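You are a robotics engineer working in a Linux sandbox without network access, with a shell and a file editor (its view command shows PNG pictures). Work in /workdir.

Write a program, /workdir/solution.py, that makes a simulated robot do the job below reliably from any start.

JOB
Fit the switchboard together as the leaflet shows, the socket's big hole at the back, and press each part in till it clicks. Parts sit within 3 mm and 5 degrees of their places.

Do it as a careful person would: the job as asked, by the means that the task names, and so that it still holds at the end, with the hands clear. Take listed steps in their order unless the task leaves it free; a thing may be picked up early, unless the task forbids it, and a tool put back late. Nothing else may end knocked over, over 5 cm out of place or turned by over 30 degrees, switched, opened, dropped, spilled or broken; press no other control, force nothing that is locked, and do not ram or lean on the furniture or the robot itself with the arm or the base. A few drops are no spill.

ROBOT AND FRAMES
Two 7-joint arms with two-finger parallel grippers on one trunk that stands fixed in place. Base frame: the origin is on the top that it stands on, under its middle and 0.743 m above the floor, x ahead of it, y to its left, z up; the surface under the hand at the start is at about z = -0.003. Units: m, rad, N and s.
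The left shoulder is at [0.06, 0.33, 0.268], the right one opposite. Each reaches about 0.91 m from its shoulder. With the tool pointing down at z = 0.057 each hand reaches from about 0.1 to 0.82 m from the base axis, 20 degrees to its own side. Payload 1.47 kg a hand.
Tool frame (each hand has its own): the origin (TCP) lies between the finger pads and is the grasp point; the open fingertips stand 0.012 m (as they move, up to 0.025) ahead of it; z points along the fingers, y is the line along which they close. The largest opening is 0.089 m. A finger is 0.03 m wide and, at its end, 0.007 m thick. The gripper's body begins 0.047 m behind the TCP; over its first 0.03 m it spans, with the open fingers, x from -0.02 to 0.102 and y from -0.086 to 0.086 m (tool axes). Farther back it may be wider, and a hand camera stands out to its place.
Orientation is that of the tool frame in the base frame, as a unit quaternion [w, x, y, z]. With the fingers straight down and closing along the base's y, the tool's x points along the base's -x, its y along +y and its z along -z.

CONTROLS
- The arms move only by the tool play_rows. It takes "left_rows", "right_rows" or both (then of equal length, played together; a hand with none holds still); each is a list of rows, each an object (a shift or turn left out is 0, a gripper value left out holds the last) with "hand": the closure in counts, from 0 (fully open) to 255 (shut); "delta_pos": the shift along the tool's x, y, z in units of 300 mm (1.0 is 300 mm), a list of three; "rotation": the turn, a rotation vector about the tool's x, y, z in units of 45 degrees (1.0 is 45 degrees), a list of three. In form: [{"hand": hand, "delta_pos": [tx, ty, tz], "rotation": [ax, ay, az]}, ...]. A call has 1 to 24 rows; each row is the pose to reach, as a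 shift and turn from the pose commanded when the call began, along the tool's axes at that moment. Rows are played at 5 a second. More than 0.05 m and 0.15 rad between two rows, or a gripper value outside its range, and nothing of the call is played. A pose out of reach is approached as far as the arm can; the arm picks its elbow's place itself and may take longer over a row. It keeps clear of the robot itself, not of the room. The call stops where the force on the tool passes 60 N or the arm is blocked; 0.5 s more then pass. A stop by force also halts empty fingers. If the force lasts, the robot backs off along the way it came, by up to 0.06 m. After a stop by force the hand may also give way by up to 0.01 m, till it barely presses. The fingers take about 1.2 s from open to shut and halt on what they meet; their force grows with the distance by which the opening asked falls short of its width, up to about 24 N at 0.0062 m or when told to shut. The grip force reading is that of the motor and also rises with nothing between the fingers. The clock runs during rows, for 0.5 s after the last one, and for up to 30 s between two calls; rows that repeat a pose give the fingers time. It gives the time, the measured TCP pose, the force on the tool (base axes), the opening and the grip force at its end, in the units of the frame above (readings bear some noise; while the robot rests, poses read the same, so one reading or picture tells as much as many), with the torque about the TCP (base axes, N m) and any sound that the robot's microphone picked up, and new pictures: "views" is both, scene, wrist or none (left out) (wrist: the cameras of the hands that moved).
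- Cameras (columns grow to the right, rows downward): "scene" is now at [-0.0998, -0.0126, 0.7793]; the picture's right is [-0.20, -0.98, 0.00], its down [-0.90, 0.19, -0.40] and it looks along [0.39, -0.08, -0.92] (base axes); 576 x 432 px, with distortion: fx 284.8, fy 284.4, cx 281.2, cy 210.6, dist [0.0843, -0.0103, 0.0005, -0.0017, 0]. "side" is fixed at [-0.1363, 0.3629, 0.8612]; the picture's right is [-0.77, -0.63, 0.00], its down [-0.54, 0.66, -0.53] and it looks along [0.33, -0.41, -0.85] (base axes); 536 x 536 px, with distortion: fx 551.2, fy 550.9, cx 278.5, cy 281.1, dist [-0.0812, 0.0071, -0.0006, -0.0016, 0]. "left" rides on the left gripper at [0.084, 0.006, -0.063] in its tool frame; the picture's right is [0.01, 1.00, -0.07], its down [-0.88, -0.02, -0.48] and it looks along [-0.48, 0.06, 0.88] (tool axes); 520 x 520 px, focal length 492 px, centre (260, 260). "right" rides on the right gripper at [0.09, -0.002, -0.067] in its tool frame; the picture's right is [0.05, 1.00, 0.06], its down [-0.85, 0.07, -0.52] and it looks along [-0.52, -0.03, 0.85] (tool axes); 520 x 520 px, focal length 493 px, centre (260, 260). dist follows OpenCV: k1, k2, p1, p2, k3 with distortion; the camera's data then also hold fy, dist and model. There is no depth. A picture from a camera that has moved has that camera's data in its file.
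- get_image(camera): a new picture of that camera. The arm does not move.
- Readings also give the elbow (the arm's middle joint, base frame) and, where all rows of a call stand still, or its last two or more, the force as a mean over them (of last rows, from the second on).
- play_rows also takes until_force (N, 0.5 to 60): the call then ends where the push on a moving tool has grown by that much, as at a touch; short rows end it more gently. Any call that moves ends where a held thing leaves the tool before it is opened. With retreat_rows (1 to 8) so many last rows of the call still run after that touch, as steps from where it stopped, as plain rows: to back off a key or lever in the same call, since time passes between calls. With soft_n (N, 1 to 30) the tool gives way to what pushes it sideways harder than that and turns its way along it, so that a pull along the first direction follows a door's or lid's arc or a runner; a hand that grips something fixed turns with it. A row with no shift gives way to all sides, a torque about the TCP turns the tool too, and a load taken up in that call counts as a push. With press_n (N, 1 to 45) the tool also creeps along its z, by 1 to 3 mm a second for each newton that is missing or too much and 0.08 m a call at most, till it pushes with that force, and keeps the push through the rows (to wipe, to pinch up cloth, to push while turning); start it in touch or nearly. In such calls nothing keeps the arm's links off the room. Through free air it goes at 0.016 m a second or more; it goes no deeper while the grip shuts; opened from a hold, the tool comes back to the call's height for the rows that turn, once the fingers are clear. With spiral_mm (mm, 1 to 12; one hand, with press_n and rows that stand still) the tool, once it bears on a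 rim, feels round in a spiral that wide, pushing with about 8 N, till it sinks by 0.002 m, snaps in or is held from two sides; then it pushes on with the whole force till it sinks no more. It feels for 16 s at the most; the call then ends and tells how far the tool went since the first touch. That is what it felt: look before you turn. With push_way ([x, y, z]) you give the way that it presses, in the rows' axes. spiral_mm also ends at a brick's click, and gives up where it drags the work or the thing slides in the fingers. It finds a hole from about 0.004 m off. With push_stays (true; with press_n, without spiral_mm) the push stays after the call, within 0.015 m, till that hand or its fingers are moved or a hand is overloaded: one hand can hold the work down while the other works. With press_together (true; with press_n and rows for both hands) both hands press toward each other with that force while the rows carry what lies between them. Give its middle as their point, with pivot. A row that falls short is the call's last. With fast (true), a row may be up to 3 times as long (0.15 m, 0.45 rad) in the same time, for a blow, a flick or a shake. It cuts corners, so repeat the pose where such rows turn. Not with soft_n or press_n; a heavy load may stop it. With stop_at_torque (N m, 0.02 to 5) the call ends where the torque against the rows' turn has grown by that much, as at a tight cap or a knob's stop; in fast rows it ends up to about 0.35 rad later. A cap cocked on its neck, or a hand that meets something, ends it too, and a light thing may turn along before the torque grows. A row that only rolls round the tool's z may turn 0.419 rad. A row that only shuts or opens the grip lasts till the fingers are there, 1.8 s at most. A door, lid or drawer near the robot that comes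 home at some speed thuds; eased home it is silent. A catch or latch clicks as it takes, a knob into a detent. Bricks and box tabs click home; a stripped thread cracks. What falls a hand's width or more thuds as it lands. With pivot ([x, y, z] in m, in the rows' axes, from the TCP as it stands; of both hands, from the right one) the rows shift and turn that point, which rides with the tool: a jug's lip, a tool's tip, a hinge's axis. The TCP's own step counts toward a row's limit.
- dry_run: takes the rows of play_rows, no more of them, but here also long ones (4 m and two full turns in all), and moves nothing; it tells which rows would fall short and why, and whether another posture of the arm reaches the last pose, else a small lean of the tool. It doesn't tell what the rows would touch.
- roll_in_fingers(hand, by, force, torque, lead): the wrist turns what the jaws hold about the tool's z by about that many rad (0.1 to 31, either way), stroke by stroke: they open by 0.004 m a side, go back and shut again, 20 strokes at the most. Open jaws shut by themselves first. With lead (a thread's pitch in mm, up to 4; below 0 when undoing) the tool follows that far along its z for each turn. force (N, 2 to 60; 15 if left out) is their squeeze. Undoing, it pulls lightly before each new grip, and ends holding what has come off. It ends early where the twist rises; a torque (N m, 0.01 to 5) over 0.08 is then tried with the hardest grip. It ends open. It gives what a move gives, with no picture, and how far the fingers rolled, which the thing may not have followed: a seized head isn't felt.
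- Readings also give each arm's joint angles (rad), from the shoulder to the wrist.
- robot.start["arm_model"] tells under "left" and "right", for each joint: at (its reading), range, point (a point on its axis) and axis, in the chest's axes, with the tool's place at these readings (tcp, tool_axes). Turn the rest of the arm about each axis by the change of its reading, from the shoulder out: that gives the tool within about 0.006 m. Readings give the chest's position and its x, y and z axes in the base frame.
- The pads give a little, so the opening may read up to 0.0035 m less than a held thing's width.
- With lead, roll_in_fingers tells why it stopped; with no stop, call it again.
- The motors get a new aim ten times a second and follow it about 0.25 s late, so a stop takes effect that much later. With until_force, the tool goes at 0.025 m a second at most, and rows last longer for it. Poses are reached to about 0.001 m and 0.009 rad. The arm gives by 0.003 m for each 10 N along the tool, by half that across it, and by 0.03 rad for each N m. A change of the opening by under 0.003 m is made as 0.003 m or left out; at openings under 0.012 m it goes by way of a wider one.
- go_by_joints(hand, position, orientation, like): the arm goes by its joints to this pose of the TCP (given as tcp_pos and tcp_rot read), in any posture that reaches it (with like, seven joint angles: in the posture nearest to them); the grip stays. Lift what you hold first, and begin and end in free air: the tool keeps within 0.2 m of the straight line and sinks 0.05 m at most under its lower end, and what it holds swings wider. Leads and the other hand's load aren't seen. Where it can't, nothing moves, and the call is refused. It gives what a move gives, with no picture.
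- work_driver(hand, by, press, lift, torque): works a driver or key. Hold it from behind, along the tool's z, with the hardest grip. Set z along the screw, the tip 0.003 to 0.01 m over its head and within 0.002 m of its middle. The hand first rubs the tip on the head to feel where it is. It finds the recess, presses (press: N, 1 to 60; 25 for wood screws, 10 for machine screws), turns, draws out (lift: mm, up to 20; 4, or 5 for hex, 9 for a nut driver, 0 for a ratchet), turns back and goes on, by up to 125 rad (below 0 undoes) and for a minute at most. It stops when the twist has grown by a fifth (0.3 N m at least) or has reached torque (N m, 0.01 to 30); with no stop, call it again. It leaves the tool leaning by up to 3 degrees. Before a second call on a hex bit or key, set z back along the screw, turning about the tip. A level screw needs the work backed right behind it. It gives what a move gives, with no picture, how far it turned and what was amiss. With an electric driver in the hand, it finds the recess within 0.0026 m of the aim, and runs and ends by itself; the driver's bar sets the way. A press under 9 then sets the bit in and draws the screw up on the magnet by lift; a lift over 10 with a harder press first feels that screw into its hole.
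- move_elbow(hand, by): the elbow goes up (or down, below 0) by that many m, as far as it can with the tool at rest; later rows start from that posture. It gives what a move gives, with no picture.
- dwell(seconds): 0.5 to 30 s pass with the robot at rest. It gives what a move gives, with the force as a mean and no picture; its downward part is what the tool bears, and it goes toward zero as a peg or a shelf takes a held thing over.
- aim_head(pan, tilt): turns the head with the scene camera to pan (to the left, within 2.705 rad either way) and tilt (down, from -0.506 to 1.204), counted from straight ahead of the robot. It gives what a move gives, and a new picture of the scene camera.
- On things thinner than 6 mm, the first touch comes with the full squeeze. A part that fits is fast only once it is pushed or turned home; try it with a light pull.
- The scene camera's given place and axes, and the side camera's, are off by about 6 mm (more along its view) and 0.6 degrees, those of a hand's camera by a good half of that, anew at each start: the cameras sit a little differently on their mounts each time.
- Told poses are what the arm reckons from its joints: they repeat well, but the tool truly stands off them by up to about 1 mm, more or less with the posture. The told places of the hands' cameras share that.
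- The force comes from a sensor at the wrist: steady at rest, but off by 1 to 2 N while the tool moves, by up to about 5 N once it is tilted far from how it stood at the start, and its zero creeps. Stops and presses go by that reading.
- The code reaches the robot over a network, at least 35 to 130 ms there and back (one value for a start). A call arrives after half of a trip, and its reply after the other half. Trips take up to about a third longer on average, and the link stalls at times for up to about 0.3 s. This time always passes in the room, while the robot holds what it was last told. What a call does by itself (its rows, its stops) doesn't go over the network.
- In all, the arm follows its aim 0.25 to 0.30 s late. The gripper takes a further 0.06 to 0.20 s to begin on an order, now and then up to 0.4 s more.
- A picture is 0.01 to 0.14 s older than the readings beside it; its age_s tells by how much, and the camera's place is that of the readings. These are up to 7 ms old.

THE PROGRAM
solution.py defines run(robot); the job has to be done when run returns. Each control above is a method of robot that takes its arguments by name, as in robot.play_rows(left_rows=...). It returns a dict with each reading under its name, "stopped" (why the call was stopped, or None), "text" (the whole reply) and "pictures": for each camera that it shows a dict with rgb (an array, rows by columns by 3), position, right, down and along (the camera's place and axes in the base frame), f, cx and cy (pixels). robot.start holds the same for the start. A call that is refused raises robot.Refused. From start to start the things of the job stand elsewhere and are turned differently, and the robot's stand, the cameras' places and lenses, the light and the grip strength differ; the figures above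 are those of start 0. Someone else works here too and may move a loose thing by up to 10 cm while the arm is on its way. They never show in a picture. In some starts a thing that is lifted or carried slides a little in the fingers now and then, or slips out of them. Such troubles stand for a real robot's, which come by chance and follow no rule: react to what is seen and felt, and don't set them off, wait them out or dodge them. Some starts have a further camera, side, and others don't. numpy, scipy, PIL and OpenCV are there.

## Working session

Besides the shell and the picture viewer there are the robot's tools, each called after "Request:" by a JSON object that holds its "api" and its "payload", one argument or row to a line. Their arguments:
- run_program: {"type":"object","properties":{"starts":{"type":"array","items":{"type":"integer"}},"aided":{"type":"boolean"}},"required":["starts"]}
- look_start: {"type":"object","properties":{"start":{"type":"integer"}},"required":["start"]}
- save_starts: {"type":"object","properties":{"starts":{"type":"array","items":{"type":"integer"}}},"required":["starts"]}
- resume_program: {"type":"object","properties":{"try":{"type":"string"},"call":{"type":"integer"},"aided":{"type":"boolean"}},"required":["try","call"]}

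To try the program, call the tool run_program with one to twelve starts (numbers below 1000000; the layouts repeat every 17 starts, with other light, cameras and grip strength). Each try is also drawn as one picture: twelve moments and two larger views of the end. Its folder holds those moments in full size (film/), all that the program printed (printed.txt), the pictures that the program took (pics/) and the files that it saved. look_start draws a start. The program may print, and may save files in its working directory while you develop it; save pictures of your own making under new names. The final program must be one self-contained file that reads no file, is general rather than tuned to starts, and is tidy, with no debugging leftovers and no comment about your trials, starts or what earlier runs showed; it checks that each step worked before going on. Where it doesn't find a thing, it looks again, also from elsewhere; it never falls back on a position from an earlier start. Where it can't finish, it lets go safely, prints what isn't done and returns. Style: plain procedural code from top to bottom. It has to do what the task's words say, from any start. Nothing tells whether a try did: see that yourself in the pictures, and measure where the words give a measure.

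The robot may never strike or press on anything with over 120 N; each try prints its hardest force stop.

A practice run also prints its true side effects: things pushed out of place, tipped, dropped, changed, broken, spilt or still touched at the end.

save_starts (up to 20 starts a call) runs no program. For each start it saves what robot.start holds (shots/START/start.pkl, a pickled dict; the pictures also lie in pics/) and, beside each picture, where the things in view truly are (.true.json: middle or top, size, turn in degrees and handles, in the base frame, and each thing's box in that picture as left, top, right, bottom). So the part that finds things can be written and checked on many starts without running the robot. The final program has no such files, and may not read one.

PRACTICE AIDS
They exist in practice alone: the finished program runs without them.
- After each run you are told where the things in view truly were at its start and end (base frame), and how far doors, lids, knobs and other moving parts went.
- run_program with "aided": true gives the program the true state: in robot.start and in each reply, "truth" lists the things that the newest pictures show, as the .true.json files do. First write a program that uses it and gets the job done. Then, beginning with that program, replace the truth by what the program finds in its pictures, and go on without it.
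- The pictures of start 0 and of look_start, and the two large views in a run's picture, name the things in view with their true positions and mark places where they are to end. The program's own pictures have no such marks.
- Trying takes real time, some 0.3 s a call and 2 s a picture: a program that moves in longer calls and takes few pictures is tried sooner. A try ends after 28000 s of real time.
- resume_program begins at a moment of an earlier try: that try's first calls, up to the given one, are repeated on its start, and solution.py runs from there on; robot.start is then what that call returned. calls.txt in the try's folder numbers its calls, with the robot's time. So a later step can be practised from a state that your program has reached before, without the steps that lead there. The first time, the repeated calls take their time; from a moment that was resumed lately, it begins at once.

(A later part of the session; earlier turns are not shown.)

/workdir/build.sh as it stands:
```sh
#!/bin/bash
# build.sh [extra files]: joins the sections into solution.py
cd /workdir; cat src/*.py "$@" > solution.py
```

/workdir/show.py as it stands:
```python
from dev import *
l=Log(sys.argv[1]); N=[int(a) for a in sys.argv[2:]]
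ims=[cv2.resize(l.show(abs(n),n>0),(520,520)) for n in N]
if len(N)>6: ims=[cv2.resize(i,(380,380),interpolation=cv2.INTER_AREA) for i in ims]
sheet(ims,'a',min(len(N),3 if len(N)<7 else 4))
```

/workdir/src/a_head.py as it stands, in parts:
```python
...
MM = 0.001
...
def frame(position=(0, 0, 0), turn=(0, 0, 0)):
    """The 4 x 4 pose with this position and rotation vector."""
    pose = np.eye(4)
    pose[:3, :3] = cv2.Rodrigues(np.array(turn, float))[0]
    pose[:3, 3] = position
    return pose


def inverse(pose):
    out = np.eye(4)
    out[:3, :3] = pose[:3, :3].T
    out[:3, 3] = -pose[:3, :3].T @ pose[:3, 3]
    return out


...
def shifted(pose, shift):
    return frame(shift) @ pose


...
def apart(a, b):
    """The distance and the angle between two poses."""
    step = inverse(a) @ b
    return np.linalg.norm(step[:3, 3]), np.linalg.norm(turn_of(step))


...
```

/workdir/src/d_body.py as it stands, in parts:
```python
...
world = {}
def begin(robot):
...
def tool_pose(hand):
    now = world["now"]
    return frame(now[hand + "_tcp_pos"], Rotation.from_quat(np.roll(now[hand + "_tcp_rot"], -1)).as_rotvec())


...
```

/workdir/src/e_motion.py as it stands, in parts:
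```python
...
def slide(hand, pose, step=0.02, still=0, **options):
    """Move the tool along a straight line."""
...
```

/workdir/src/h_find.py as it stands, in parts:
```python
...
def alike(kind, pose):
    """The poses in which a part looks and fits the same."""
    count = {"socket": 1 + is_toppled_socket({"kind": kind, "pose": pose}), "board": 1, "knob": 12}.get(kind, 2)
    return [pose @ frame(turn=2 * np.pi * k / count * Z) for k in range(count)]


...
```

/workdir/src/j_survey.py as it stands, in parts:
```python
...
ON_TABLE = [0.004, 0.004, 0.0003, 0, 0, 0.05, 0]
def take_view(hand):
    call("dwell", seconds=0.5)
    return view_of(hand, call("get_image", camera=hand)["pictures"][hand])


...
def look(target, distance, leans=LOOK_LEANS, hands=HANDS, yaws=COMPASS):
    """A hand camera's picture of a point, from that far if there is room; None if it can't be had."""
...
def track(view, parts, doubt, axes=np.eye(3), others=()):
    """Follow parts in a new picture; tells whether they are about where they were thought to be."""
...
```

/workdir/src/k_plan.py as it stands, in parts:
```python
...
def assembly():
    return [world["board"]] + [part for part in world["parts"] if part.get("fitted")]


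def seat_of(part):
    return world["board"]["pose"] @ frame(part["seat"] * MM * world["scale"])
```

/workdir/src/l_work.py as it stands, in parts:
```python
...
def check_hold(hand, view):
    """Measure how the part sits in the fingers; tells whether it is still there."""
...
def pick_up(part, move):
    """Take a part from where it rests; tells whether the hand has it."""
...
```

Request:
{"api": "run_program", "payload": {
  "starts": [0,1,2,3,5,7,8,15]
}}

```text
start 0: the program ran to its end; ended at 1256 s after 573 calls; force stops 1, the hardest at 61 N; side effects: none; picture: runs/012_start0/film.png
truly, at the start (base frame, m): switchboard back middle [0.183, -0.093, 0.014], turned 93.0 degrees; socket module middle [0.046, -0.096, 0.013], turned -156.0 degrees; switch module middle [0.039, 0.151, 0.009], turned 133.0 degrees; switch module middle [0.254, -0.33, 0.009], turned 23.0 degrees; pilot light module middle [0.204, 0.102, 0.008], turned -133.0 degrees; dimmer module middle [0.248, 0.171, 0.009], turned -90.0 degrees; cover plate middle [0.287, -0.093, 0.002], turned -92.0 degrees; dimmer knob middle [0.338, -0.273, 0.005], turned -95.0 degrees; switchboard leaflet middle [0.509, -0.1, 0.132], turned -92.0 degrees; green ledger middle [0.355, 0.419, 0.021], turned -50.0 degrees
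truly, at the end (base frame, m): switchboard back middle [0.166, -0.127, 0.014], turned 86.0 degrees; socket module middle [0.163, -0.176, 0.026], turned 86.0 degrees; switch module middle [0.039, 0.151, 0.009], turned 133.0 degrees; switch module middle [0.271, 0.06, 0.014], turned 120.0 degrees; pilot light module middle [0.204, 0.102, 0.008], turned -133.0 degrees; dimmer module middle [0.248, 0.171, 0.009], turned -90.0 degrees; cover plate middle [0.287, -0.093, 0.002], turned -92.0 degrees; dimmer knob middle [0.338, -0.273, 0.005], turned -95.0 degrees
Not fitted: switch, switch, pilot light, dimmer, cover, knob

start 1: the program ran to its end; ended at 1880 s after 862 calls; force stops 1, the hardest at 60 N; side effects: none; picture: runs/012_start1/film.png
truly, at the start (base frame, m): switchboard back middle [0.305, -0.21, 0.011], turned -73.0 degrees; socket module middle [0.19, -0.418, 0.01], turned -153.0 degrees; switch module middle [0.371, -0.057, 0.006], turned 77.0 degrees; switch module middle [0.433, -0.401, 0.006], turned 68.0 degrees; pilot light module middle [0.429, 0.047, 0.006], turned 171.0 degrees; dimmer module middle [0.262, 0.019, 0.006], turned -91.0 degrees; cover plate middle [0.414, -0.265, -0.001], turned -94.0 degrees; dimmer knob middle [0.262, -0.379, 0.002], turned -112.0 degrees; switchboard leaflet middle [0.591, -0.105, 0.128], turned -94.0 degrees; black ledger middle [0.32, -0.701, 0.021], turned -134.0 degrees; green ledger middle [0.396, 0.323, 0.021], turned -56.0 degrees
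truly, at the end (base frame, m): switchboard back middle [0.275, -0.224, 0.011], turned -62.0 degrees; socket module middle [0.253, -0.181, 0.022], turned -62.0 degrees; switch module middle [0.371, -0.057, 0.006], turned 77.0 degrees; switch module middle [0.331, -0.139, 0.011], turned -30.0 degrees; pilot light module middle [0.429, 0.047, 0.006], turned 171.0 degrees; dimmer module middle [0.262, 0.019, 0.006], turned -91.0 degrees; cover plate middle [0.414, -0.265, -0.001], turned -94.0 degrees; dimmer knob middle [0.262, -0.379, 0.002], turned -112.0 degrees
Not fitted: switch, switch, pilot light, dimmer, cover, knob

start 2: the program ran to its end; ended at 473 s after 212 calls; force stops 0; side effects: none; picture: runs/012_start2/film.png
truly, at the start (base frame, m): switchboard back middle [0.247, -0.265, 0.01], turned 104.0 degrees; socket module middle [0.231, 0.006, 0.009], turned 26.0 degrees; switch module middle [0.215, -0.068, 0.005], turned 47.0 degrees; switch module middle [0.44, -0.38, 0.005], turned 50.0 degrees; pilot light module middle [0.26, 0.133, 0.005], turned -129.0 degrees; dimmer module middle [0.407, 0.056, 0.005], turned 76.0 degrees; cover plate middle [0.339, -0.095, -0.001], turned -103.0 degrees; dimmer knob middle [0.448, -0.219, 0.001], turned 136.0 degrees; switchboard leaflet middle [0.563, 0.003, 0.125], turned -90.0 degrees; black ledger middle [0.449, -0.565, 0.064], turned -39.0 degrees
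truly, at the end (base frame, m): switchboard back middle [0.321, -0.272, 0.01], turned 150.0 degrees; socket module middle [0.362, -0.295, 0.021], turned 150.0 degrees; switch module middle [0.331, -0.278, 0.022], turned 150.0 degrees; switch module middle [0.386, -0.381, 0.005], turned -180.0 degrees; pilot light module middle [0.26, 0.133, 0.005], turned -129.0 degrees; dimmer module middle [0.407, 0.056, 0.005], turned 76.0 degrees; cover plate middle [0.339, -0.095, -0.001], turned -103.0 degrees; dimmer knob middle [0.448, -0.219, 0.001], turned 136.0 degrees
Not fitted: switch, pilot light, dimmer, cover, knob

start 3: the program ran to its end; ended at 295 s after 153 calls; force stops 0; side effects: none; picture: runs/012_start3/film.png
truly, at the start (base frame, m): switchboard back middle [0.132, 0.152, 0.012], turned -90.0 degrees; socket module middle [0.24, -0.023, 0.011], turned -172.0 degrees; switch module middle [0.126, -0.097, 0.006], turned -107.0 degrees; switch module middle [0.248, -0.291, 0.006], turned -120.0 degrees; pilot light module middle [0.214, 0.139, 0.006], turned -147.0 degrees; dimmer module middle [0.203, -0.161, 0.007], turned 2.0 degrees; cover plate middle [0.355, -0.03, 0.0], turned -85.0 degrees; dimmer knob middle [0.05, -0.227, 0.003], turned -94.0 degrees; switchboard leaflet middle [0.514, -0.034, 0.139], turned -91.0 degrees; green ledger middle [0.355, 0.417, 0.021], turned -96.0 degrees
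truly, at the end (base frame, m): switchboard back middle [0.132, 0.152, 0.012], turned -90.0 degrees; socket module middle [0.133, 0.199, 0.024], turned -91.0 degrees; switch module middle [0.126, -0.097, 0.006], turned -107.0 degrees; switch module middle [0.248, -0.291, 0.006], turned -120.0 degrees; pilot light module middle [0.214, 0.139, 0.006], turned -147.0 degrees; dimmer module middle [0.203, -0.161, 0.007], turned 2.0 degrees; cover plate middle [0.355, -0.03, 0.0], turned -85.0 degrees; dimmer knob middle [0.05, -0.227, 0.003], turned -94.0 degrees
Not fitted: socket, switch, switch, pilot light, dimmer, cover, knob

start 5: the program ran to its end; ended at 773 s after 407 calls; force stops 0; side effects: none; picture: runs/012_start5/film.png
truly, at the start (base frame, m): switchboard back middle [0.286, -0.099, 0.007], turned -156.0 degrees; socket module middle [0.218, 0.153, 0.006], turned -157.0 degrees; switch module middle [0.099, 0.165, 0.002], turned -77.0 degrees; switch module middle [0.418, -0.025, 0.002], turned 73.0 degrees; pilot light module middle [0.437, -0.096, 0.002], turned -95.0 degrees; dimmer module middle [0.253, 0.065, 0.003], turned -99.0 degrees; cover plate middle [0.295, -0.253, -0.004], turned 10.0 degrees; dimmer knob middle [0.299, -0.326, -0.001], turned -151.0 degrees; switchboard leaflet middle [0.57, 0.032, 0.121], turned -87.0 degrees; black ledger middle [0.389, -0.432, 0.017], turned -72.0 degrees
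truly, at the end (base frame, m): switchboard back middle [0.284, -0.091, 0.007], turned -157.0 degrees; socket module middle [0.326, -0.073, 0.018], turned -157.0 degrees; switch module middle [0.294, -0.086, 0.019], turned -157.0 degrees; switch module middle [0.273, -0.096, 0.019], turned -157.0 degrees; pilot light module middle [0.252, -0.104, 0.019], turned -156.0 degrees; dimmer module middle [0.231, -0.113, 0.022], turned -157.0 degrees; cover plate middle [0.284, -0.091, 0.027], turned 23.0 degrees; dimmer knob middle [0.231, -0.113, 0.04], turned 48.0 degrees
The switchboard is fitted together.

start 7: the program ran to its end; ended at 629 s after 308 calls; force stops 0; side effects: none; picture: runs/012_start7/film.png
truly, at the start (base frame, m): switchboard back middle [0.216, 0.03, 0.014], turned -80.0 degrees; socket module middle [0.26, -0.148, 0.013], turned -141.0 degrees; switch module middle [0.089, -0.003, 0.009], turned -125.0 degrees; switch module middle [0.226, -0.229, 0.009], turned 104.0 degrees; pilot light module middle [0.093, 0.239, 0.009], turned 120.0 degrees; dimmer module middle [0.241, 0.281, 0.009], turned -105.0 degrees; cover plate middle [0.36, -0.055, 0.002], turned -88.0 degrees; dimmer knob middle [0.373, -0.283, 0.005], turned 144.0 degrees; green ledger middle [0.342, 0.473, 0.023], turned -129.0 degrees; switchboard leaflet middle [0.519, 0.02, 0.123], turned -93.0 degrees
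truly, at the end (base frame, m): switchboard back middle [0.216, 0.029, 0.014], turned -80.0 degrees; socket module middle [0.207, 0.078, 0.026], turned -80.0 degrees; switch module middle [0.219, 0.017, 0.027], turned -80.0 degrees; switch module middle [0.214, 0.042, 0.027], turned -79.0 degrees; pilot light module middle [0.093, 0.239, 0.009], turned 120.0 degrees; dimmer module middle [0.241, 0.281, 0.009], turned -105.0 degrees; cover plate middle [0.36, -0.055, 0.002], turned -88.0 degrees; dimmer knob middle [0.373, -0.283, 0.005], turned 144.0 degrees
Not fitted: pilot light, dimmer, cover, knob

start 8: the program ran to its end; ended at 561 s after 275 calls; force stops 0; side effects: none; picture: runs/012_start8/film.png
truly, at the start (base frame, m): switchboard back middle [0.15, -0.031, 0.008], turned -105.0 degrees; socket module middle [0.031, -0.094, 0.007], turned 30.0 degrees; switch module middle [0.237, 0.111, 0.003], turned -93.0 degrees; switch module middle [0.116, -0.218, 0.003], turned -8.0 degrees; pilot light module middle [0.321, 0.204, 0.003], turned -94.0 degrees; dimmer module middle [0.15, 0.21, 0.003], turned -6.0 degrees; cover plate middle [0.329, -0.102, -0.004], turned -87.0 degrees; dimmer knob middle [0.185, -0.258, -0.001], turned 148.0 degrees; switchboard leaflet middle [0.496, -0.073, 0.121], turned -89.0 degrees; green ledger middle [0.342, 0.465, 0.065], turned 104.0 degrees
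truly, at the end (base frame, m): switchboard back middle [0.129, -0.029, 0.008], turned -107.0 degrees; socket module middle [0.143, 0.018, 0.019], turned -107.0 degrees; switch module middle [0.133, -0.017, 0.028], turned -107.0 degrees; switch module middle [0.116, -0.218, 0.003], turned -8.0 degrees; pilot light module middle [0.321, 0.204, 0.003], turned -94.0 degrees; dimmer module middle [0.15, 0.21, 0.003], turned -6.0 degrees; cover plate middle [0.329, -0.102, -0.004], turned -87.0 degrees; dimmer knob middle [0.185, -0.258, -0.001], turned 148.0 degrees
Not fitted: switch, switch, pilot light, dimmer, cover, knob

start 15: the program ran to its end; ended at 864 s after 504 calls; force stops 0; side effects: none; picture: runs/012_start15/film.png
truly, at the start (base frame, m): switchboard back middle [0.294, -0.071, 0.011], turned -24.0 degrees; socket module middle [0.276, -0.216, 0.01], turned 111.0 degrees; switch module middle [0.253, 0.112, 0.006], turned 5.0 degrees; switch module middle [0.459, -0.276, 0.006], turned -174.0 degrees; pilot light module middle [0.344, 0.062, 0.006], turned -102.0 degrees; dimmer module middle [0.468, 0.103, 0.006], turned 38.0 degrees; cover plate middle [0.468, -0.089, 0.0], turned -113.0 degrees; dimmer knob middle [0.364, -0.321, 0.002], turned 19.0 degrees; green ledger middle [0.432, 0.409, 0.02], turned -79.0 degrees; switchboard leaflet middle [0.65, -0.084, 0.127], turned -84.0 degrees; black ledger middle [0.467, -0.596, 0.102], turned -32.0 degrees
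truly, at the end (base frame, m): switchboard back middle [0.249, -0.087, 0.011], turned -19.0 degrees; socket module middle [0.206, -0.073, 0.021], turned -19.0 degrees; switch module middle [0.238, -0.083, 0.028], turned -19.0 degrees; switch module middle [0.459, -0.276, 0.006], turned -174.0 degrees; pilot light module middle [0.344, 0.062, 0.006], turned -102.0 degrees; dimmer module middle [0.468, 0.103, 0.006], turned 38.0 degrees; cover plate middle [0.468, -0.089, 0.0], turned -113.0 degrees; dimmer knob middle [0.364, -0.321, 0.002], turned 19.0 degrees
Not fitted: switch, switch, pilot light, dimmer, cover, knob
```

```bash
cd /workdir; cat > lg.sh <<'EOF'
#!/bin/bash
# lg.sh run first_call last_call
awk -v a=$2 -v b=$3 '{n=substr($1,2)+0} n>=a && n<=b' runs/$1/log.txt | grep -v "search\|fit_part ->\|look(.*view\|pick_up(\|-> True" | sed 's/stopped in row \([0-9]*\) ([a-z]* hand):/r\1/; s/play_rows //; s/the force on the to*/F/; s/  */ /g; s/until_force/uf/' | cut -c1-${4:-150}
EOF
chmod +x lg.sh; ./lg.sh 012_start15 50 125
```

```text
[50 106] lower(right, [ 0.2769 -0.2157 0.0319]) -> -0.0000
[52 110] insert(right, [ 0.2526 -0.0518 0.0067])
[55 114] track v13 socket 1 m0.89 mm [-0.1 0.2 0.3] deg [0.1 0.4 0.3] 
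[55 114] track v13 board 1 m0.69 mm [0.2 0.5 0.1] deg [0. 0. 0.1] 
[57 121] ! {'uf': 5} r18 F [0.2535, -0.0502, 0.0502] [-0.5, -0.5, 0.4] 0.0444 
[57 121] lower(right, [ 0.2533 -0.0503 0.045 ]) -> 0.0052
[59 124] press_home(socket, 0)
[63 127] track v14 board 1 m0.68 mm [ 0.1 0.2 -0. ] deg [ 0. 0. -0.1] 
[63 127] track v14 socket 1 m0.97 mm [-0.4 -0.2 -5. ] deg [-0.2 0.1 0.3] 
[63 127] height_in_seat(view14, socket) -> 0.0013
[66 134] lower(right, [ 0.253 -0.051 0.0606], 10, 0.0020) -> 0.0019
[67 136] ! {'uf': 25} r11 F snap [0.2531, -0.0509, 0.0615] [0.0, -0.3, 0.1] 0.0161 ool changed by as much as was asked; the commanded pose now lies on
[67 136] lower(right, [ 0.253 -0.051 0.0506], 25, 0.0010) -> 0.0109
[71 141] track v15 board 1 m0.67 mm [ 0.1 -0.3 -0. ] deg [ 0. 0. -0.] 
[71 141] track v15 socket 1 m0.96 mm [ 0.3 -0.2 -1.2] deg [ 0.1 -0. -0.1] 
[71 141] height_in_seat(view15, socket) -> 0.0002
[71 141] fit_part(switch)
[75 146] track v16 pilot light 1 m0.89 mm [-0. 0.7 -0.1] deg [-0. 0. 0.1] 
[75 146] adopt swi:[0.253 0.113]/0.91/82
[75 146] next_move(switch, [ 0.2839 -0.0653 0.0067]) -> move(right n1 w38 lean 55/-28 to [ 0.284 -0.065])
[80 155] track v17 switch 1 m0.95 mm [-0.4 -0.3 -0.2] deg [ 0. -0. 0.1] 
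[82 159] lower(right, [0.23 0.1106 0.0242]) -> 0.0003
[84 162] insert(right, [ 0.2839 -0.0653 0.0067])
[89 168] track v18 switch 1 m0.93 mm [-0.6 0.7 0.9] deg [ 0.2 -1.1 0.1] 
[89 168] track v18 board 2 m0.84 mm [-0.2 -0.3 0.3] deg [ 0. 0. -0.1] 
[91 174] ! {'uf': 5} r14 F [0.2985, -0.0716, 0.0603] [0.1, 0.2, 1.1] 0.0385 
[91 174] lower(right, [ 0.2988 -0.0719 0.0482]) -> 0.0121
[94 176] track v19 switch 1 m0.95 mm [-0.2 -0. 0.1] deg [-0. -0.4 -0. ] 
[94 176] track v19 board 2 m0.81 mm [-0.1 -0.1 0. ] deg [0. 0. 0.] 
[96 182] ! {'uf': 5} r14 F [0.2982, -0.0718, 0.0607] [0.0, 0.7, 0.3] 0.0385 
[96 182] lower(right, [ 0.2986 -0.072 0.0483]) -> 0.0124
[99 184] track v20 switch 1 m0.93 mm [-0.3 0.1 0.1] deg [ 0. -0.3 0. ] 
[99 184] track v20 board 2 m0.80 mm [ 0.1 -0.1 -0. ] deg [0. 0. 0.1] 
[101 189] ! {'uf': 5} r14 F [0.2983, -0.0721, 0.0607] [-1.7, 1.4, 0.7] 0.0385 
[101 189] lower(right, [ 0.2989 -0.0721 0.0483]) -> 0.0124
[102 196] ! {'press_n': 10, 'spiral_mm': 3} r3 it sank and bears again, or is held from two sides; the commanded pose is now the measured one [0.2983,
[104 199] press_home(switch, 1)
[107 201] track v21 board 2 m0.84 mm [ 0.3 -0. 0.1] deg [0. 0. 0.1] 
[107 201] track v21 switch 1 m0.80 mm [ 0.4 0.4 -0.1] deg [0.6 0.1 0.1] 
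[107 201] height_in_seat(view21, switch) -> 0.0070
[110 208] ! {'uf': 10} r10 F [0.2902, -0.0682, 0.0693] [-0.2, -0.4, 0.5] 0.0164 
[110 208] lower(right, [ 0.2894 -0.0683 0.0627], 10, 0.0020) -> 0.0066
[111 210] push_in(right, [ 0.2894 -0.0683 0.0627], 1) -> False
[114 212] track v22 board 2 m0.84 mm [-0.1 0.1 0.1] deg [ 0. 0. -0.] 
[114 212] track v22 switch 1 m0.86 mm [-0.1 0. -1.1] deg [-0.4 1. -0.3] 
[114 212] height_in_seat(view22, switch) -> 0.0058
[114 212] press_home -> False
[114 212] next_move(switch, [ 0.2838 -0.0657 0.0071]) -> move(right n1 w38 lean 1/0 to [ 0.284 -0.066])
[117 220] track v23 switch 1 m0.91 mm [ 1.5 0.2 -0.1] deg [-0.4 -2.2 0.2] 
[119 224] lower(right, [ 0.2899 -0.0676 0.0488]) -> -0.0001
[121 227] insert(right, [ 0.2838 -0.0657 0.0071])
[124 229] track v24 switch 1 m0.81 mm [0.1 0.2 1. ] deg [0.4 2.3 0.1] 
[124 229] track v24 board 2 m0.79 mm [-0.6 -0.8 -0.6] deg [0. 0. 0.6] 
```

```bash
cd /workdir && ./lg.sh 012_start15 125 200 130 | grep "board\|!\|height"; echo; ./lg.sh 012_start2 0 999 | awk '/track.*board/{gsub(/[][]/," "); if ($9*$9+$10*$10>9) print}' | head -5; echo; ./lg.sh 012_start3 0 999 | tail -8; echo;  ./lg.sh 012_start7 0 999 | sed -n '/fit_part(pilot/,$p' | head -12
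```

```text
[126 235] ! {'uf': 5} r14 F [0.2879, -0.0684, 0.0587] [0.1, -0.4, 0.4] 0.0385 
[129 237] track v25 board 2 m0.81 mm [0.1 0. 0. ] deg [ 0. 0. -0.] 
[131 243] ! {'uf': 5} r14 F [0.2877, -0.0683, 0.0581] [0.2, -0.4, 0.6] 0.0385 
[134 245] track v26 board 2 m0.82 mm [-0. -0.2 -0.2] deg [0. 0. 0.] 
[136 251] ! {'uf': 5} r15 F [0.2878, -0.0694, 0.0585] [0.5, 0.1, 0.8] 0.0385 
[137 260] ! {'press_n': 10, 'spiral_mm': 3} r3 it sank and bears again, or is held from two sides; the commanded pose is now the m
[142 265] track v27 board 2 m0.82 mm [-4.5 -0.2 -0.1] deg [0. 0. 0.] 
[142 265] height_in_seat(view27, switch) -> 0.0064
[145 272] ! {'uf': 10} r10 F [0.2849, -0.069, 0.069] [0.1, -0.2, 0.5] 0.0161 
[149 276] track v28 board 2 m0.84 mm [ 0.2 -0.3 0. ] deg [0. 0. 0.] 
[149 276] height_in_seat(view28, switch) -> 0.0063
[160 290] track v30 board 2 m0.79 mm [-0.7 -0.8 -0.2] deg [0. 0. 0.5] 
[162 296] ! {'uf': 5} r14 F [0.283, -0.0703, 0.0586] [0.2, 0.2, 0.2] 0.0385 
[165 298] track v31 board 2 m0.78 mm [0. 0.1 0.4] deg [ 0. 0. -0.] 
[167 304] ! {'uf': 5} r15 F [0.283, -0.0705, 0.0587] [0.1, 0.0, 0.5] 0.0385 
[170 306] track v32 board 2 m0.78 mm [-0.2 -0.4 -0. ] deg [ 0. 0. -0.] 
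[172 312] ! {'uf': 5} r14 F [0.2828, -0.0709, 0.0587] [0.2, 0.3, 0.8] 0.0385 
[173 318] ! {'press_n': 10, 'spiral_mm': 3} r3 it sank and bears again, or is held from two sides; the commanded pose is now the m
[178 323] track v33 board 2 m0.83 mm [-0.1 0. 0. ] deg [0. 0. 0.] 
[178 323] height_in_seat(view33, switch) -> 0.0063
[181 330] ! {'uf': 10} r10 F [0.2838, -0.0705, 0.0691] [0.1, -0.5, 0.8] 0.0164 
[185 334] track v34 board 2 m0.82 mm [-0. 0.1 -0.1] deg [0. 0. 0.] 
[185 334] height_in_seat(view34, switch) -> 0.0060
[195 348] track v36 board 2 m0.79 mm [-1.4 -0.9 -0.2] deg [0. 0. 0.5] 
[197 354] ! {'uf': 5} r14 F [0.2815, -0.0711, 0.0589] [-0.1, -0.4, 0.4] 0.0385 
[200 356] track v37 board 2 m0.80 mm [0.1 0. 0. ] deg [ 0. 0. -0.] 

 192 388  track v36 board 3 m0.27 mm   4.9 -1.2 -0.1  deg   0. 0. -0.  FAIL
 204 410  track v38 board 3 m0.09 mm  3. 7.2 0.   deg  0. 0. 0.9  FAIL
 207 432  track v39 board 3 m0.13 mm   6.1 11.1 -0.   deg   0. 0. -0.5  FAIL
 210 452  track v40 board 3 m0.15 mm  4.3 6.8 0.   deg  0. 0. 2.1  FAIL

[143 280] REFUSED go_by_joints it found no way there; nothing moved
[145 282] REFUSED go_by_joints it found no way there; nothing moved
[146 282] REFUSED go_by_joints it found no way there; nothing moved
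[147 282] REFUSED go_by_joints it found no way there; nothing moved
[147 282] travel(right, [1.449 0.4 0.005 1.476 0.077 1.449 0.39 ]) -> False
[150 285] track v29 switch 1 m0.79 mm [ 0.5 -0.2 -0. ] deg [ 0. -0. 0.9] 
[150 285] adopt soc:None
[153 295] real 326 cpu 66

[253 530] fit_part(pilot light)
[257 536] track v44 dimmer 1 m0.82 mm [-0.2 -0.4 -0. ] deg [-0. -0. -0.4] 
[257 536] adopt pil:None
[260 540] adopt pil:None
[267 555] adopt pil:None
[278 576] track v50 dimmer 1 m0.86 mm [-0.5 0. -0. ] deg [ 0. -0. 0.1] 
[278 576] adopt pil:None
[281 582] track v51 dimmer 1 m0.81 mm [ 0.5 -0.2 -0.1] deg [-0. 0. 0.4] 
[281 582] adopt pil:None
[284 586] adopt pil:None
[287 590] track v53 dimmer 1 m0.76 mm [ 0. -0.1 0. ] deg [-0. -0. 0.2] 
[287 590] adopt pil:None
```

```bash
cd /workdir && ./lg.sh 012_start2 140 200 130; python show.py 012_start2 -33 -34 -35 -36 -38 -39 && cp v/a.png v/b.png;  python - <<'EOF'
import cv2
I=cv2.imread('/workdir/v/b.png'); cv2.imwrite('/workdir/v/b.png',cv2.resize(I,None,fx=.6,fy=.6,interpolation=cv2.INTER_AREA))
EOF
cat > exp4.py <<'EOF'
import pickle
def run(robot):
    class R: start=pickle.load(open('/workdir/shots/15/start.pkl','rb'))
    begin(R); world['robot']=robot; world['now']=dict(robot.start); h='right'
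    T=tool_pose(h); world['aim'][h]=T; seat=0.0472
    for d in (22,18,16,15,14,13,12,11,10,9,8,7,6,5,4):
        r=slide(h,shifted(T,(seat+d*MM-T[2,3])*Z),0.002,still=2)
        print(d,'%.1f'%((r['right_tcp_pos'][2]-seat)*1000),r['right_ft_force'],r['right_torque'],r.get('heard',''))
EOF
./build.sh exp4.py
```

```text
[140 296] lower(left, [ 0.2473 -0.2706 0.062 ], 10, 0.0020) -> 0.0049
[141 300] ! {'uf': 25} snap [0.248, -0.2716, 0.0614] [-0.9, 9.4, 22.4] 0.0179 
[141 300] lower(left, [ 0.2473 -0.2706 0.052 ], 25, 0.0010) -> 0.0094
[142 301] ! {} r4 the held thing left [0.2456, -0.2698, 0.0799] [0.1, -0.2, 0.5] 0.0168 
[146 306] track v29 board 2 m0.80 mm [ 0.2 -0.2 0.1] deg [0. 0. 0.] 
[146 306] track v29 switch 1 m0.80 mm [-0.2 -0.2 -7.6] deg [ 2.8 -0.2 -0.5] 
[146 306] height_in_seat(view29, switch) -> 0.0007
[146 306] fit_part(switch)
[150 311] adopt swi:[ 0.439 -0.38 ]/0.82/82
[150 311] next_move(switch, [ 0.2434 -0.2541 0.0054]) -> move(right n1 w40 lean -28/55 to [ 0.243 -0.254])
[159 328] track v31 switch 1 m0.94 mm [ 1.2 -1.3 -0.3] deg [ 0. -0. -0.3] 
[161 333] lower(right, [ 0.4276 -0.3934 0.026 ]) -> 0.0003
[163 336] insert(right, [ 0.2434 -0.2541 0.0054])
[164 337] ! go_by_joints {} stopped (right hand): the held thing left the tool [0.4069, -0.3147, 0.0797] [0.0, 2.9, 0.9] 0.0281 
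[166 342] carry_over(right, [1], True) -> None
[166 342] insert -> False
[168 344] find_board()
[172 350] track v32 board 3 m0.87 mm [-0.2 -1.1 0.1] deg [0. 0. 0.] 
[175 354] track v33 knob 1 m0.90 mm [ 0.2 -0.7 -0. ] deg [0. 0. 0.] 
[175 354] adopt swi:[ 0.401 -0.365]/0.93/82
[175 354] next_move(switch, [ 0.2432 -0.2551 0.0054]) -> move(right n1 w40 lean -28/55 to [ 0.243 -0.255])
[179 362] track v34 switch 1 m0.93 mm [1.7 0.4 0.3] deg [ 0. -0. -0.8] 
[181 368] lower(right, [ 0.4189 -0.3683 0.0264]) -> 0.0000
[183 372] insert(right, [ 0.2432 -0.2551 0.0054])
[187 379] track v35 switch 1 m0.92 mm [ 1.1 -0.3 -0.5] deg [-0.1 -0.4 -0.3] 
[187 379] track v35 board 3 m0.84 mm [0.6 0.5 0.4] deg [0. 0. 0.1] 
[189 385] ! {'uf': 5} r16 F [0.2392, -0.2354, 0.0519] [0.1, 0.9, 0.8] 0.0402 
[189 385] lower(right, [ 0.2391 -0.2353 0.0435]) -> 0.0084
[192 388] track v36 switch 1 m0.88 mm [-0.1 -0.1 -0.2] deg [ 0.2 -0.5 -0.2] 
[192 388] track v36 board 3 m0.27 mm [ 4.9 -1.2 -0.1] deg [ 0. 0. -0.] FAIL
[192 388] insert -> False
[192 388] set_down(right, [ 0.37 -0.38 -0.0065], [ 0.37 -0.38 -0.0065], [ 0.37 -0.38 0.0022], [ 0.37 -0.38 -0.0065], [ 0.37 -0.38 
[196 396] track v37 switch 1 m0.85 mm [ 0.3 -0. -0.3] deg [-0.2 1.2 0.3] 
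[198 401] ! {'uf': 4} r14 F [0.4041, -0.3802, 0.0267] [-0.4, -0.1, 1.4] 0.0402 
[198 401] lower(right, [ 0.404 -0.38 0.025], 4) -> 0.0017
[200 404] find_board()
```

View /workdir/v/b.png

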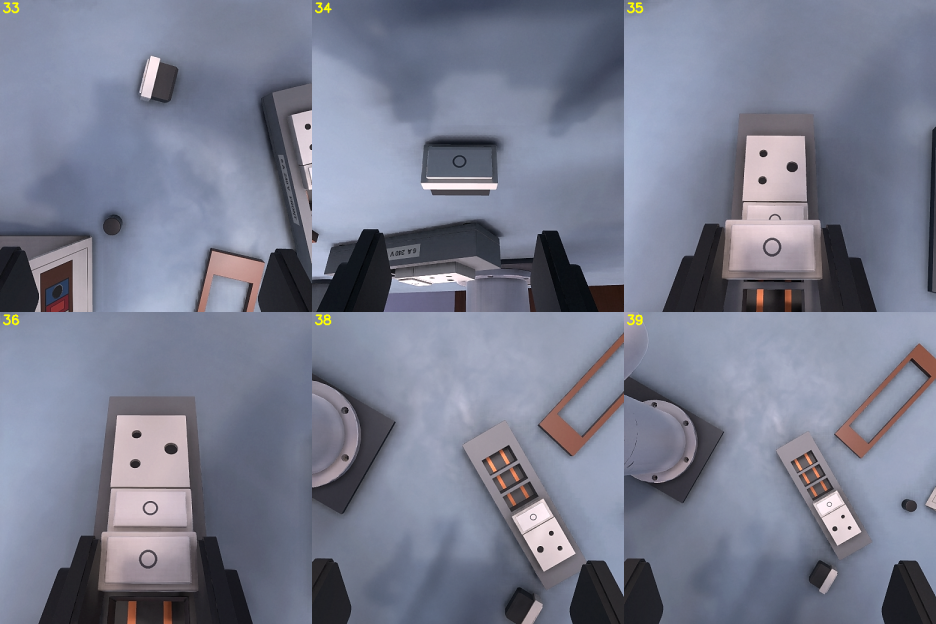

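Request:
{"api": "resume_program", "payload": {
  "try": "012_start15",
  "call": 90
}}

```text
start 15: the program ran to its end; ended at 193 s after 15 calls; force stops 0; side effects: sb6 back is still touched; sb6 switch is still touched; picture: runs/013_start15/film.png
truly, at the start (base frame, m): switchboard back middle [0.294, -0.071, 0.011], turned -24.0 degrees; socket module middle [0.276, -0.216, 0.01], turned 111.0 degrees; switch module middle [0.253, 0.112, 0.006], turned 5.0 degrees; switch module middle [0.459, -0.276, 0.006], turned -174.0 degrees; pilot light module middle [0.344, 0.062, 0.006], turned -102.0 degrees; dimmer module middle [0.468, 0.103, 0.006], turned 38.0 degrees; cover plate middle [0.468, -0.089, 0.0], turned -113.0 degrees; dimmer knob middle [0.364, -0.321, 0.002], turned 19.0 degrees; green ledger middle [0.432, 0.409, 0.02], turned -79.0 degrees; switchboard leaflet middle [0.65, -0.084, 0.127], turned -84.0 degrees; black ledger middle [0.467, -0.596, 0.102], turned -32.0 degrees
truly, at the end (base frame, m): switchboard back middle [0.294, -0.071, 0.011], turned -24.0 degrees; socket module middle [0.253, -0.052, 0.021], turned -24.0 degrees; switch module middle [0.284, -0.066, 0.03], turned -24.0 degrees; switch module middle [0.459, -0.276, 0.006], turned -174.0 degrees; pilot light module middle [0.344, 0.062, 0.006], turned -102.0 degrees; dimmer module middle [0.468, 0.103, 0.006], turned 38.0 degrees; cover plate middle [0.468, -0.089, 0.0], turned -113.0 degrees; dimmer knob middle [0.364, -0.321, 0.002], turned 19.0 degrees; switchboard leaflet middle [0.65, -0.084, 0.127], turned -84.0 degrees
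22 22.0 [0.0, 0.2, -0.2] [-0.03, -0.01, 0.02] 
18 18.3 [0.2, 0.2, -0.2] [-0.04, 0.02, 0.03] 
16 16.0 [-0.1, 0.4, -0.3] [-0.02, 0.05, 0.02] 
15 14.6 [0.1, 0.4, -0.2] [-0.05, 0.03, 0.03] 
14 13.9 [-1.0, 1.2, 1.4] [0.0, 0.07, 0.03] 
13 13.4 [-2.3, 1.0, 2.8] [0.01, 0.17, 0.04] 
12 13.2 [-1.3, 0.4, 3.5] [-0.01, 0.16, 0.04] 
11 12.7 [-3.1, 0.6, 5.7] [-0.03, 0.22, 0.05] 
10 12.3 [-2.3, 1.8, 7.5] [0.02, 0.23, 0.06] 
9 7.5 [-1.9, 0.1, 4.6] [0.03, 0.14, 0.03] 
8 7.4 [-2.5, -0.3, 7.0] [0.03, 0.16, 0.03] 
7 7.4 [-3.5, -1.2, 9.9] [0.05, 0.17, 0.03] 
6 7.4 [-4.4, -1.8, 13.0] [0.03, 0.18, 0.03] 
5 7.4 [-5.5, -2.5, 16.0] [0.03, 0.18, 0.01] 
4 7.3 [-9.8, -4.4, 25.5] [0.13, 0.2, 0.11]
```

```bash
cd /workdir && cat > exp4.py <<'EOF'
import pickle
def run(robot):
    class R: start=pickle.load(open('/workdir/shots/15/start.pkl','rb'))
    begin(R); world['robot']=robot; world['now']=dict(robot.start); h='right'
    D=pickle.load(open('/workdir/runs/012_start15/log.pkl','rb')); world.update(pickle.loads(D['log'][19][3]))
    world['aim'][h]=tool_pose(h); held=world['held'][h]; part=held['part']; f=open('out.txt','w')
    for name,sh,tu in (('0',(0,0,0),(0,0,0)),('x+',(.001,0,0),(0,0,0)),('x-',(-.001,0,0),(0,0,0)),('y+',(0,.001,0),(0,0,0)),('y-',(0,-.001,0),(0,0,0)),('ry+',(0,0,0),(0,.05,0)),('ry-',(0,0,0),(0,-.05,0)),('rx+',(0,0,0),(.03,0,0)),('rx-',(0,0,0),(-.03,0,0))):
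        v=take_view(h); b=world['board']['pose'].copy(); check_hold(h,v); ok=track(v,assembly(),ON_TABLE,others=[part])
        print(name,ok,'board moved',((inverse(b)@world['board']['pose'])[:3,3]*1000).round(1),file=f)
        if not ok: break
        S=seat_of(part)@frame(sh,tu); S=min(alike('switch',S),key=lambda p:apart(p,part['pose'])[1]); T=S@inverse(held['in_hand']); A=world['board']['pose'][:3,:3]
        slide(h,shifted(T,.03*Z),0.005,still=2); out=[]
        for d in (18,15,13,11,9,10,12,15,18,22,26,40):
            r=slide(h,shifted(T,d*MM*Z),0.002,still=2); F=np.array(r['right_ft_force'])@A
            out.append('%d>%.1f(%.0f,%.0f,%.1f)'%(d,(r['right_tcp_pos'][2]-T[2,3])*1000,*F))
        print('  ',*out,file=f,flush=True)
EOF
./build.sh exp4.py
```

```text
(no output)
```

Request:
{"api": "resume_program", "payload": {
  "try": "012_start15",
  "call": 90
}}

```text
start 15: the program ran to its end; ended at 372 s after 135 calls; force stops 0; side effects: sb6 switch is still touched; picture: runs/014_start15/film.png
truly, at the start (base frame, m): switchboard back middle [0.294, -0.071, 0.011], turned -24.0 degrees; socket module middle [0.276, -0.216, 0.01], turned 111.0 degrees; switch module middle [0.253, 0.112, 0.006], turned 5.0 degrees; switch module middle [0.459, -0.276, 0.006], turned -174.0 degrees; pilot light module middle [0.344, 0.062, 0.006], turned -102.0 degrees; dimmer module middle [0.468, 0.103, 0.006], turned 38.0 degrees; cover plate middle [0.468, -0.089, 0.0], turned -113.0 degrees; dimmer knob middle [0.364, -0.321, 0.002], turned 19.0 degrees; green ledger middle [0.432, 0.409, 0.02], turned -79.0 degrees; switchboard leaflet middle [0.65, -0.084, 0.127], turned -84.0 degrees; black ledger middle [0.467, -0.596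, 0.102], turned -32.0 degrees
truly, at the end (base frame, m): switchboard back middle [0.302, -0.077, 0.011], turned -24.0 degrees; socket module middle [0.26, -0.059, 0.021], turned -24.0 degrees; switch module middle [0.292, -0.071, 0.062], turned -24.0 degrees; switch module middle [0.459, -0.276, 0.006], turned -174.0 degrees; pilot light module middle [0.344, 0.062, 0.006], turned -102.0 degrees; dimmer module middle [0.468, 0.103, 0.006], turned 38.0 degrees; cover plate middle [0.468, -0.089, 0.0], turned -113.0 degrees; dimmer knob middle [0.364, -0.321, 0.002], turned 19.0 degrees; switchboard leaflet middle [0.65, -0.084, 0.127], turned -84.0 degrees
```

```bash
cd /workdir && cat $(ls -d runs/* | tail -1)/out.txt
```

```text
0 True board moved [-0.1  0.1 -0.1]
   18>18.0(0,0,0.1) 15>14.4(-3,0,0.9) 13>13.7(-3,0,2.3) 11>12.9(-4,0,5.8) 9>7.9(-5,1,3.4) 10>7.9(-5,2,1.7) 12>10.8(-2,-1,-4.2) 15>16.8(1,-1,1.1) 18>18.2(3,0,0.2) 22>21.7(0,0,0.0) 26>25.5(0,-0,-0.2) 40>39.8(0,0,-0.5)
x+ True board moved [ 3.  -0.2  0.1]
   18>17.7(0,0,-0.4) 15>15.3(-2,0,0.3) 13>13.7(-2,0,2.7) 11>12.9(-4,0,6.6) 9>7.4(-5,1,4.4) 10>7.4(-5,2,1.9) 12>11.3(-2,-1,-3.1) 15>16.9(2,0,1.3) 18>17.5(3,1,0.4) 22>21.2(0,0,-0.4) 26>24.8(0,0,-0.3) 40>38.7(0,0,-0.4)
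x- True board moved [3.  0.1 0.1]
   18>17.1(1,0,0.1) 15>14.6(3,0,1.5) 13>13.6(2,0,2.6) 11>12.8(2,-1,6.2) 9>12.0(2,-1,8.8) 10>7.6(2,1,3.2) 12>9.3(-0,-0,-3.7) 15>17.4(-2,-1,0.6) 18>17.2(-1,0,-0.1) 22>21.4(0,0,-0.3) 26>25.0(0,0,-0.3) 40>38.8(0,0,-0.4)
y+ True board moved [-0.4 -0.1 -0.2]
   18>17.2(0,0,-0.3) 15>13.8(-1,0,1.4) 13>13.2(-3,-1,5.1) 11>12.7(-2,-2,7.6) 9>11.7(-2,-3,11.4) 10>7.5(-2,-3,6.3) 12>9.1(-1,-0,-6.0) 15>16.5(-0,0,-0.4) 18>19.8(-0,0,-0.5) 22>23.4(0,0,-0.2) 26>27.8(0,0,-0.3) 40>41.9(0,0,-0.5)
y- True board moved [ 1.1  1.2 -0. ]
   18>17.6(-0,1,-0.3) 15>14.7(-1,3,0.6) 13>13.7(-2,2,2.6) 11>12.7(-2,1,6.2) 9>10.1(-2,2,3.4) 10>9.9(-1,3,0.4) 12>10.1(0,1,-5.8) 15>17.3(-1,-0,1.3) 18>16.9(0,0,-0.4) 22>21.5(0,0,-0.6) 26>24.8(0,0,-0.3) 40>39.3(0,0,-0.4)
ry+ True board moved [ 0.2 -1.   0.2]
   18>17.5(0,0,-0.3) 15>14.3(-1,1,0.6) 13>13.6(-1,-0,4.0) 11>12.6(-2,-1,7.3) 9>11.7(-2,-1,9.8) 10>8.6(-2,1,5.6) 12>8.7(-1,3,0.3) 15>14.6(-2,-1,0.3) 18>18.1(0,1,-0.4) 22>21.4(0,1,-0.3) 26>26.4(0,0,-0.2) 40>39.8(0,0,-0.4)
ry- True board moved [ 0.3 -1.  -0.2]
   18>18.0(0,0,-0.4) 15>14.7(-2,1,0.1) 13>13.6(-3,0,2.5) 11>13.0(-4,1,5.5) 9>9.9(-5,-0,8.7) 10>9.9(-4,1,6.0) 12>10.0(-3,2,0.7) 15>13.9(-0,-1,0.9) 18>15.6(0,0,-0.2) 22>22.4(0,0,0.0) 26>26.5(0,0,-0.5) 40>40.0(0,0,-0.3)
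rx+ True board moved [ 0.8 -0.7  0.2]
   18>18.1(0,0,-0.5) 15>15.6(-1,0,-0.4) 13>14.0(-2,1,2.6) 11>13.2(-2,-1,5.9) 9>8.5(-2,1,4.3) 10>8.4(-0,0,0.2) 12>9.2(-1,-0,-1.8) 15>15.5(-2,1,0.1) 18>18.6(-0,0,-0.3) 22>22.9(0,0,-0.3) 26>27.3(0,0,-0.4) 40>40.8(0,0,-0.4)
rx- True board moved [ 0.8 -0.1 -0.1]
   18>18.9(-0,0,-0.4) 15>16.0(-1,0,-0.1) 13>14.4(-3,0,0.5) 11>13.2(-4,-1,3.6) 9>12.0(-5,-1,10.4) 10>8.1(-4,-0,5.5) 12>8.1(-3,2,0.2) 15>15.4(-0,-2,0.3) 18>17.2(-0,0,-0.3) 22>21.5(-0,0,-0.3) 26>25.9(0,0,-0.5) 40>39.8(0,0,-0.4)
```

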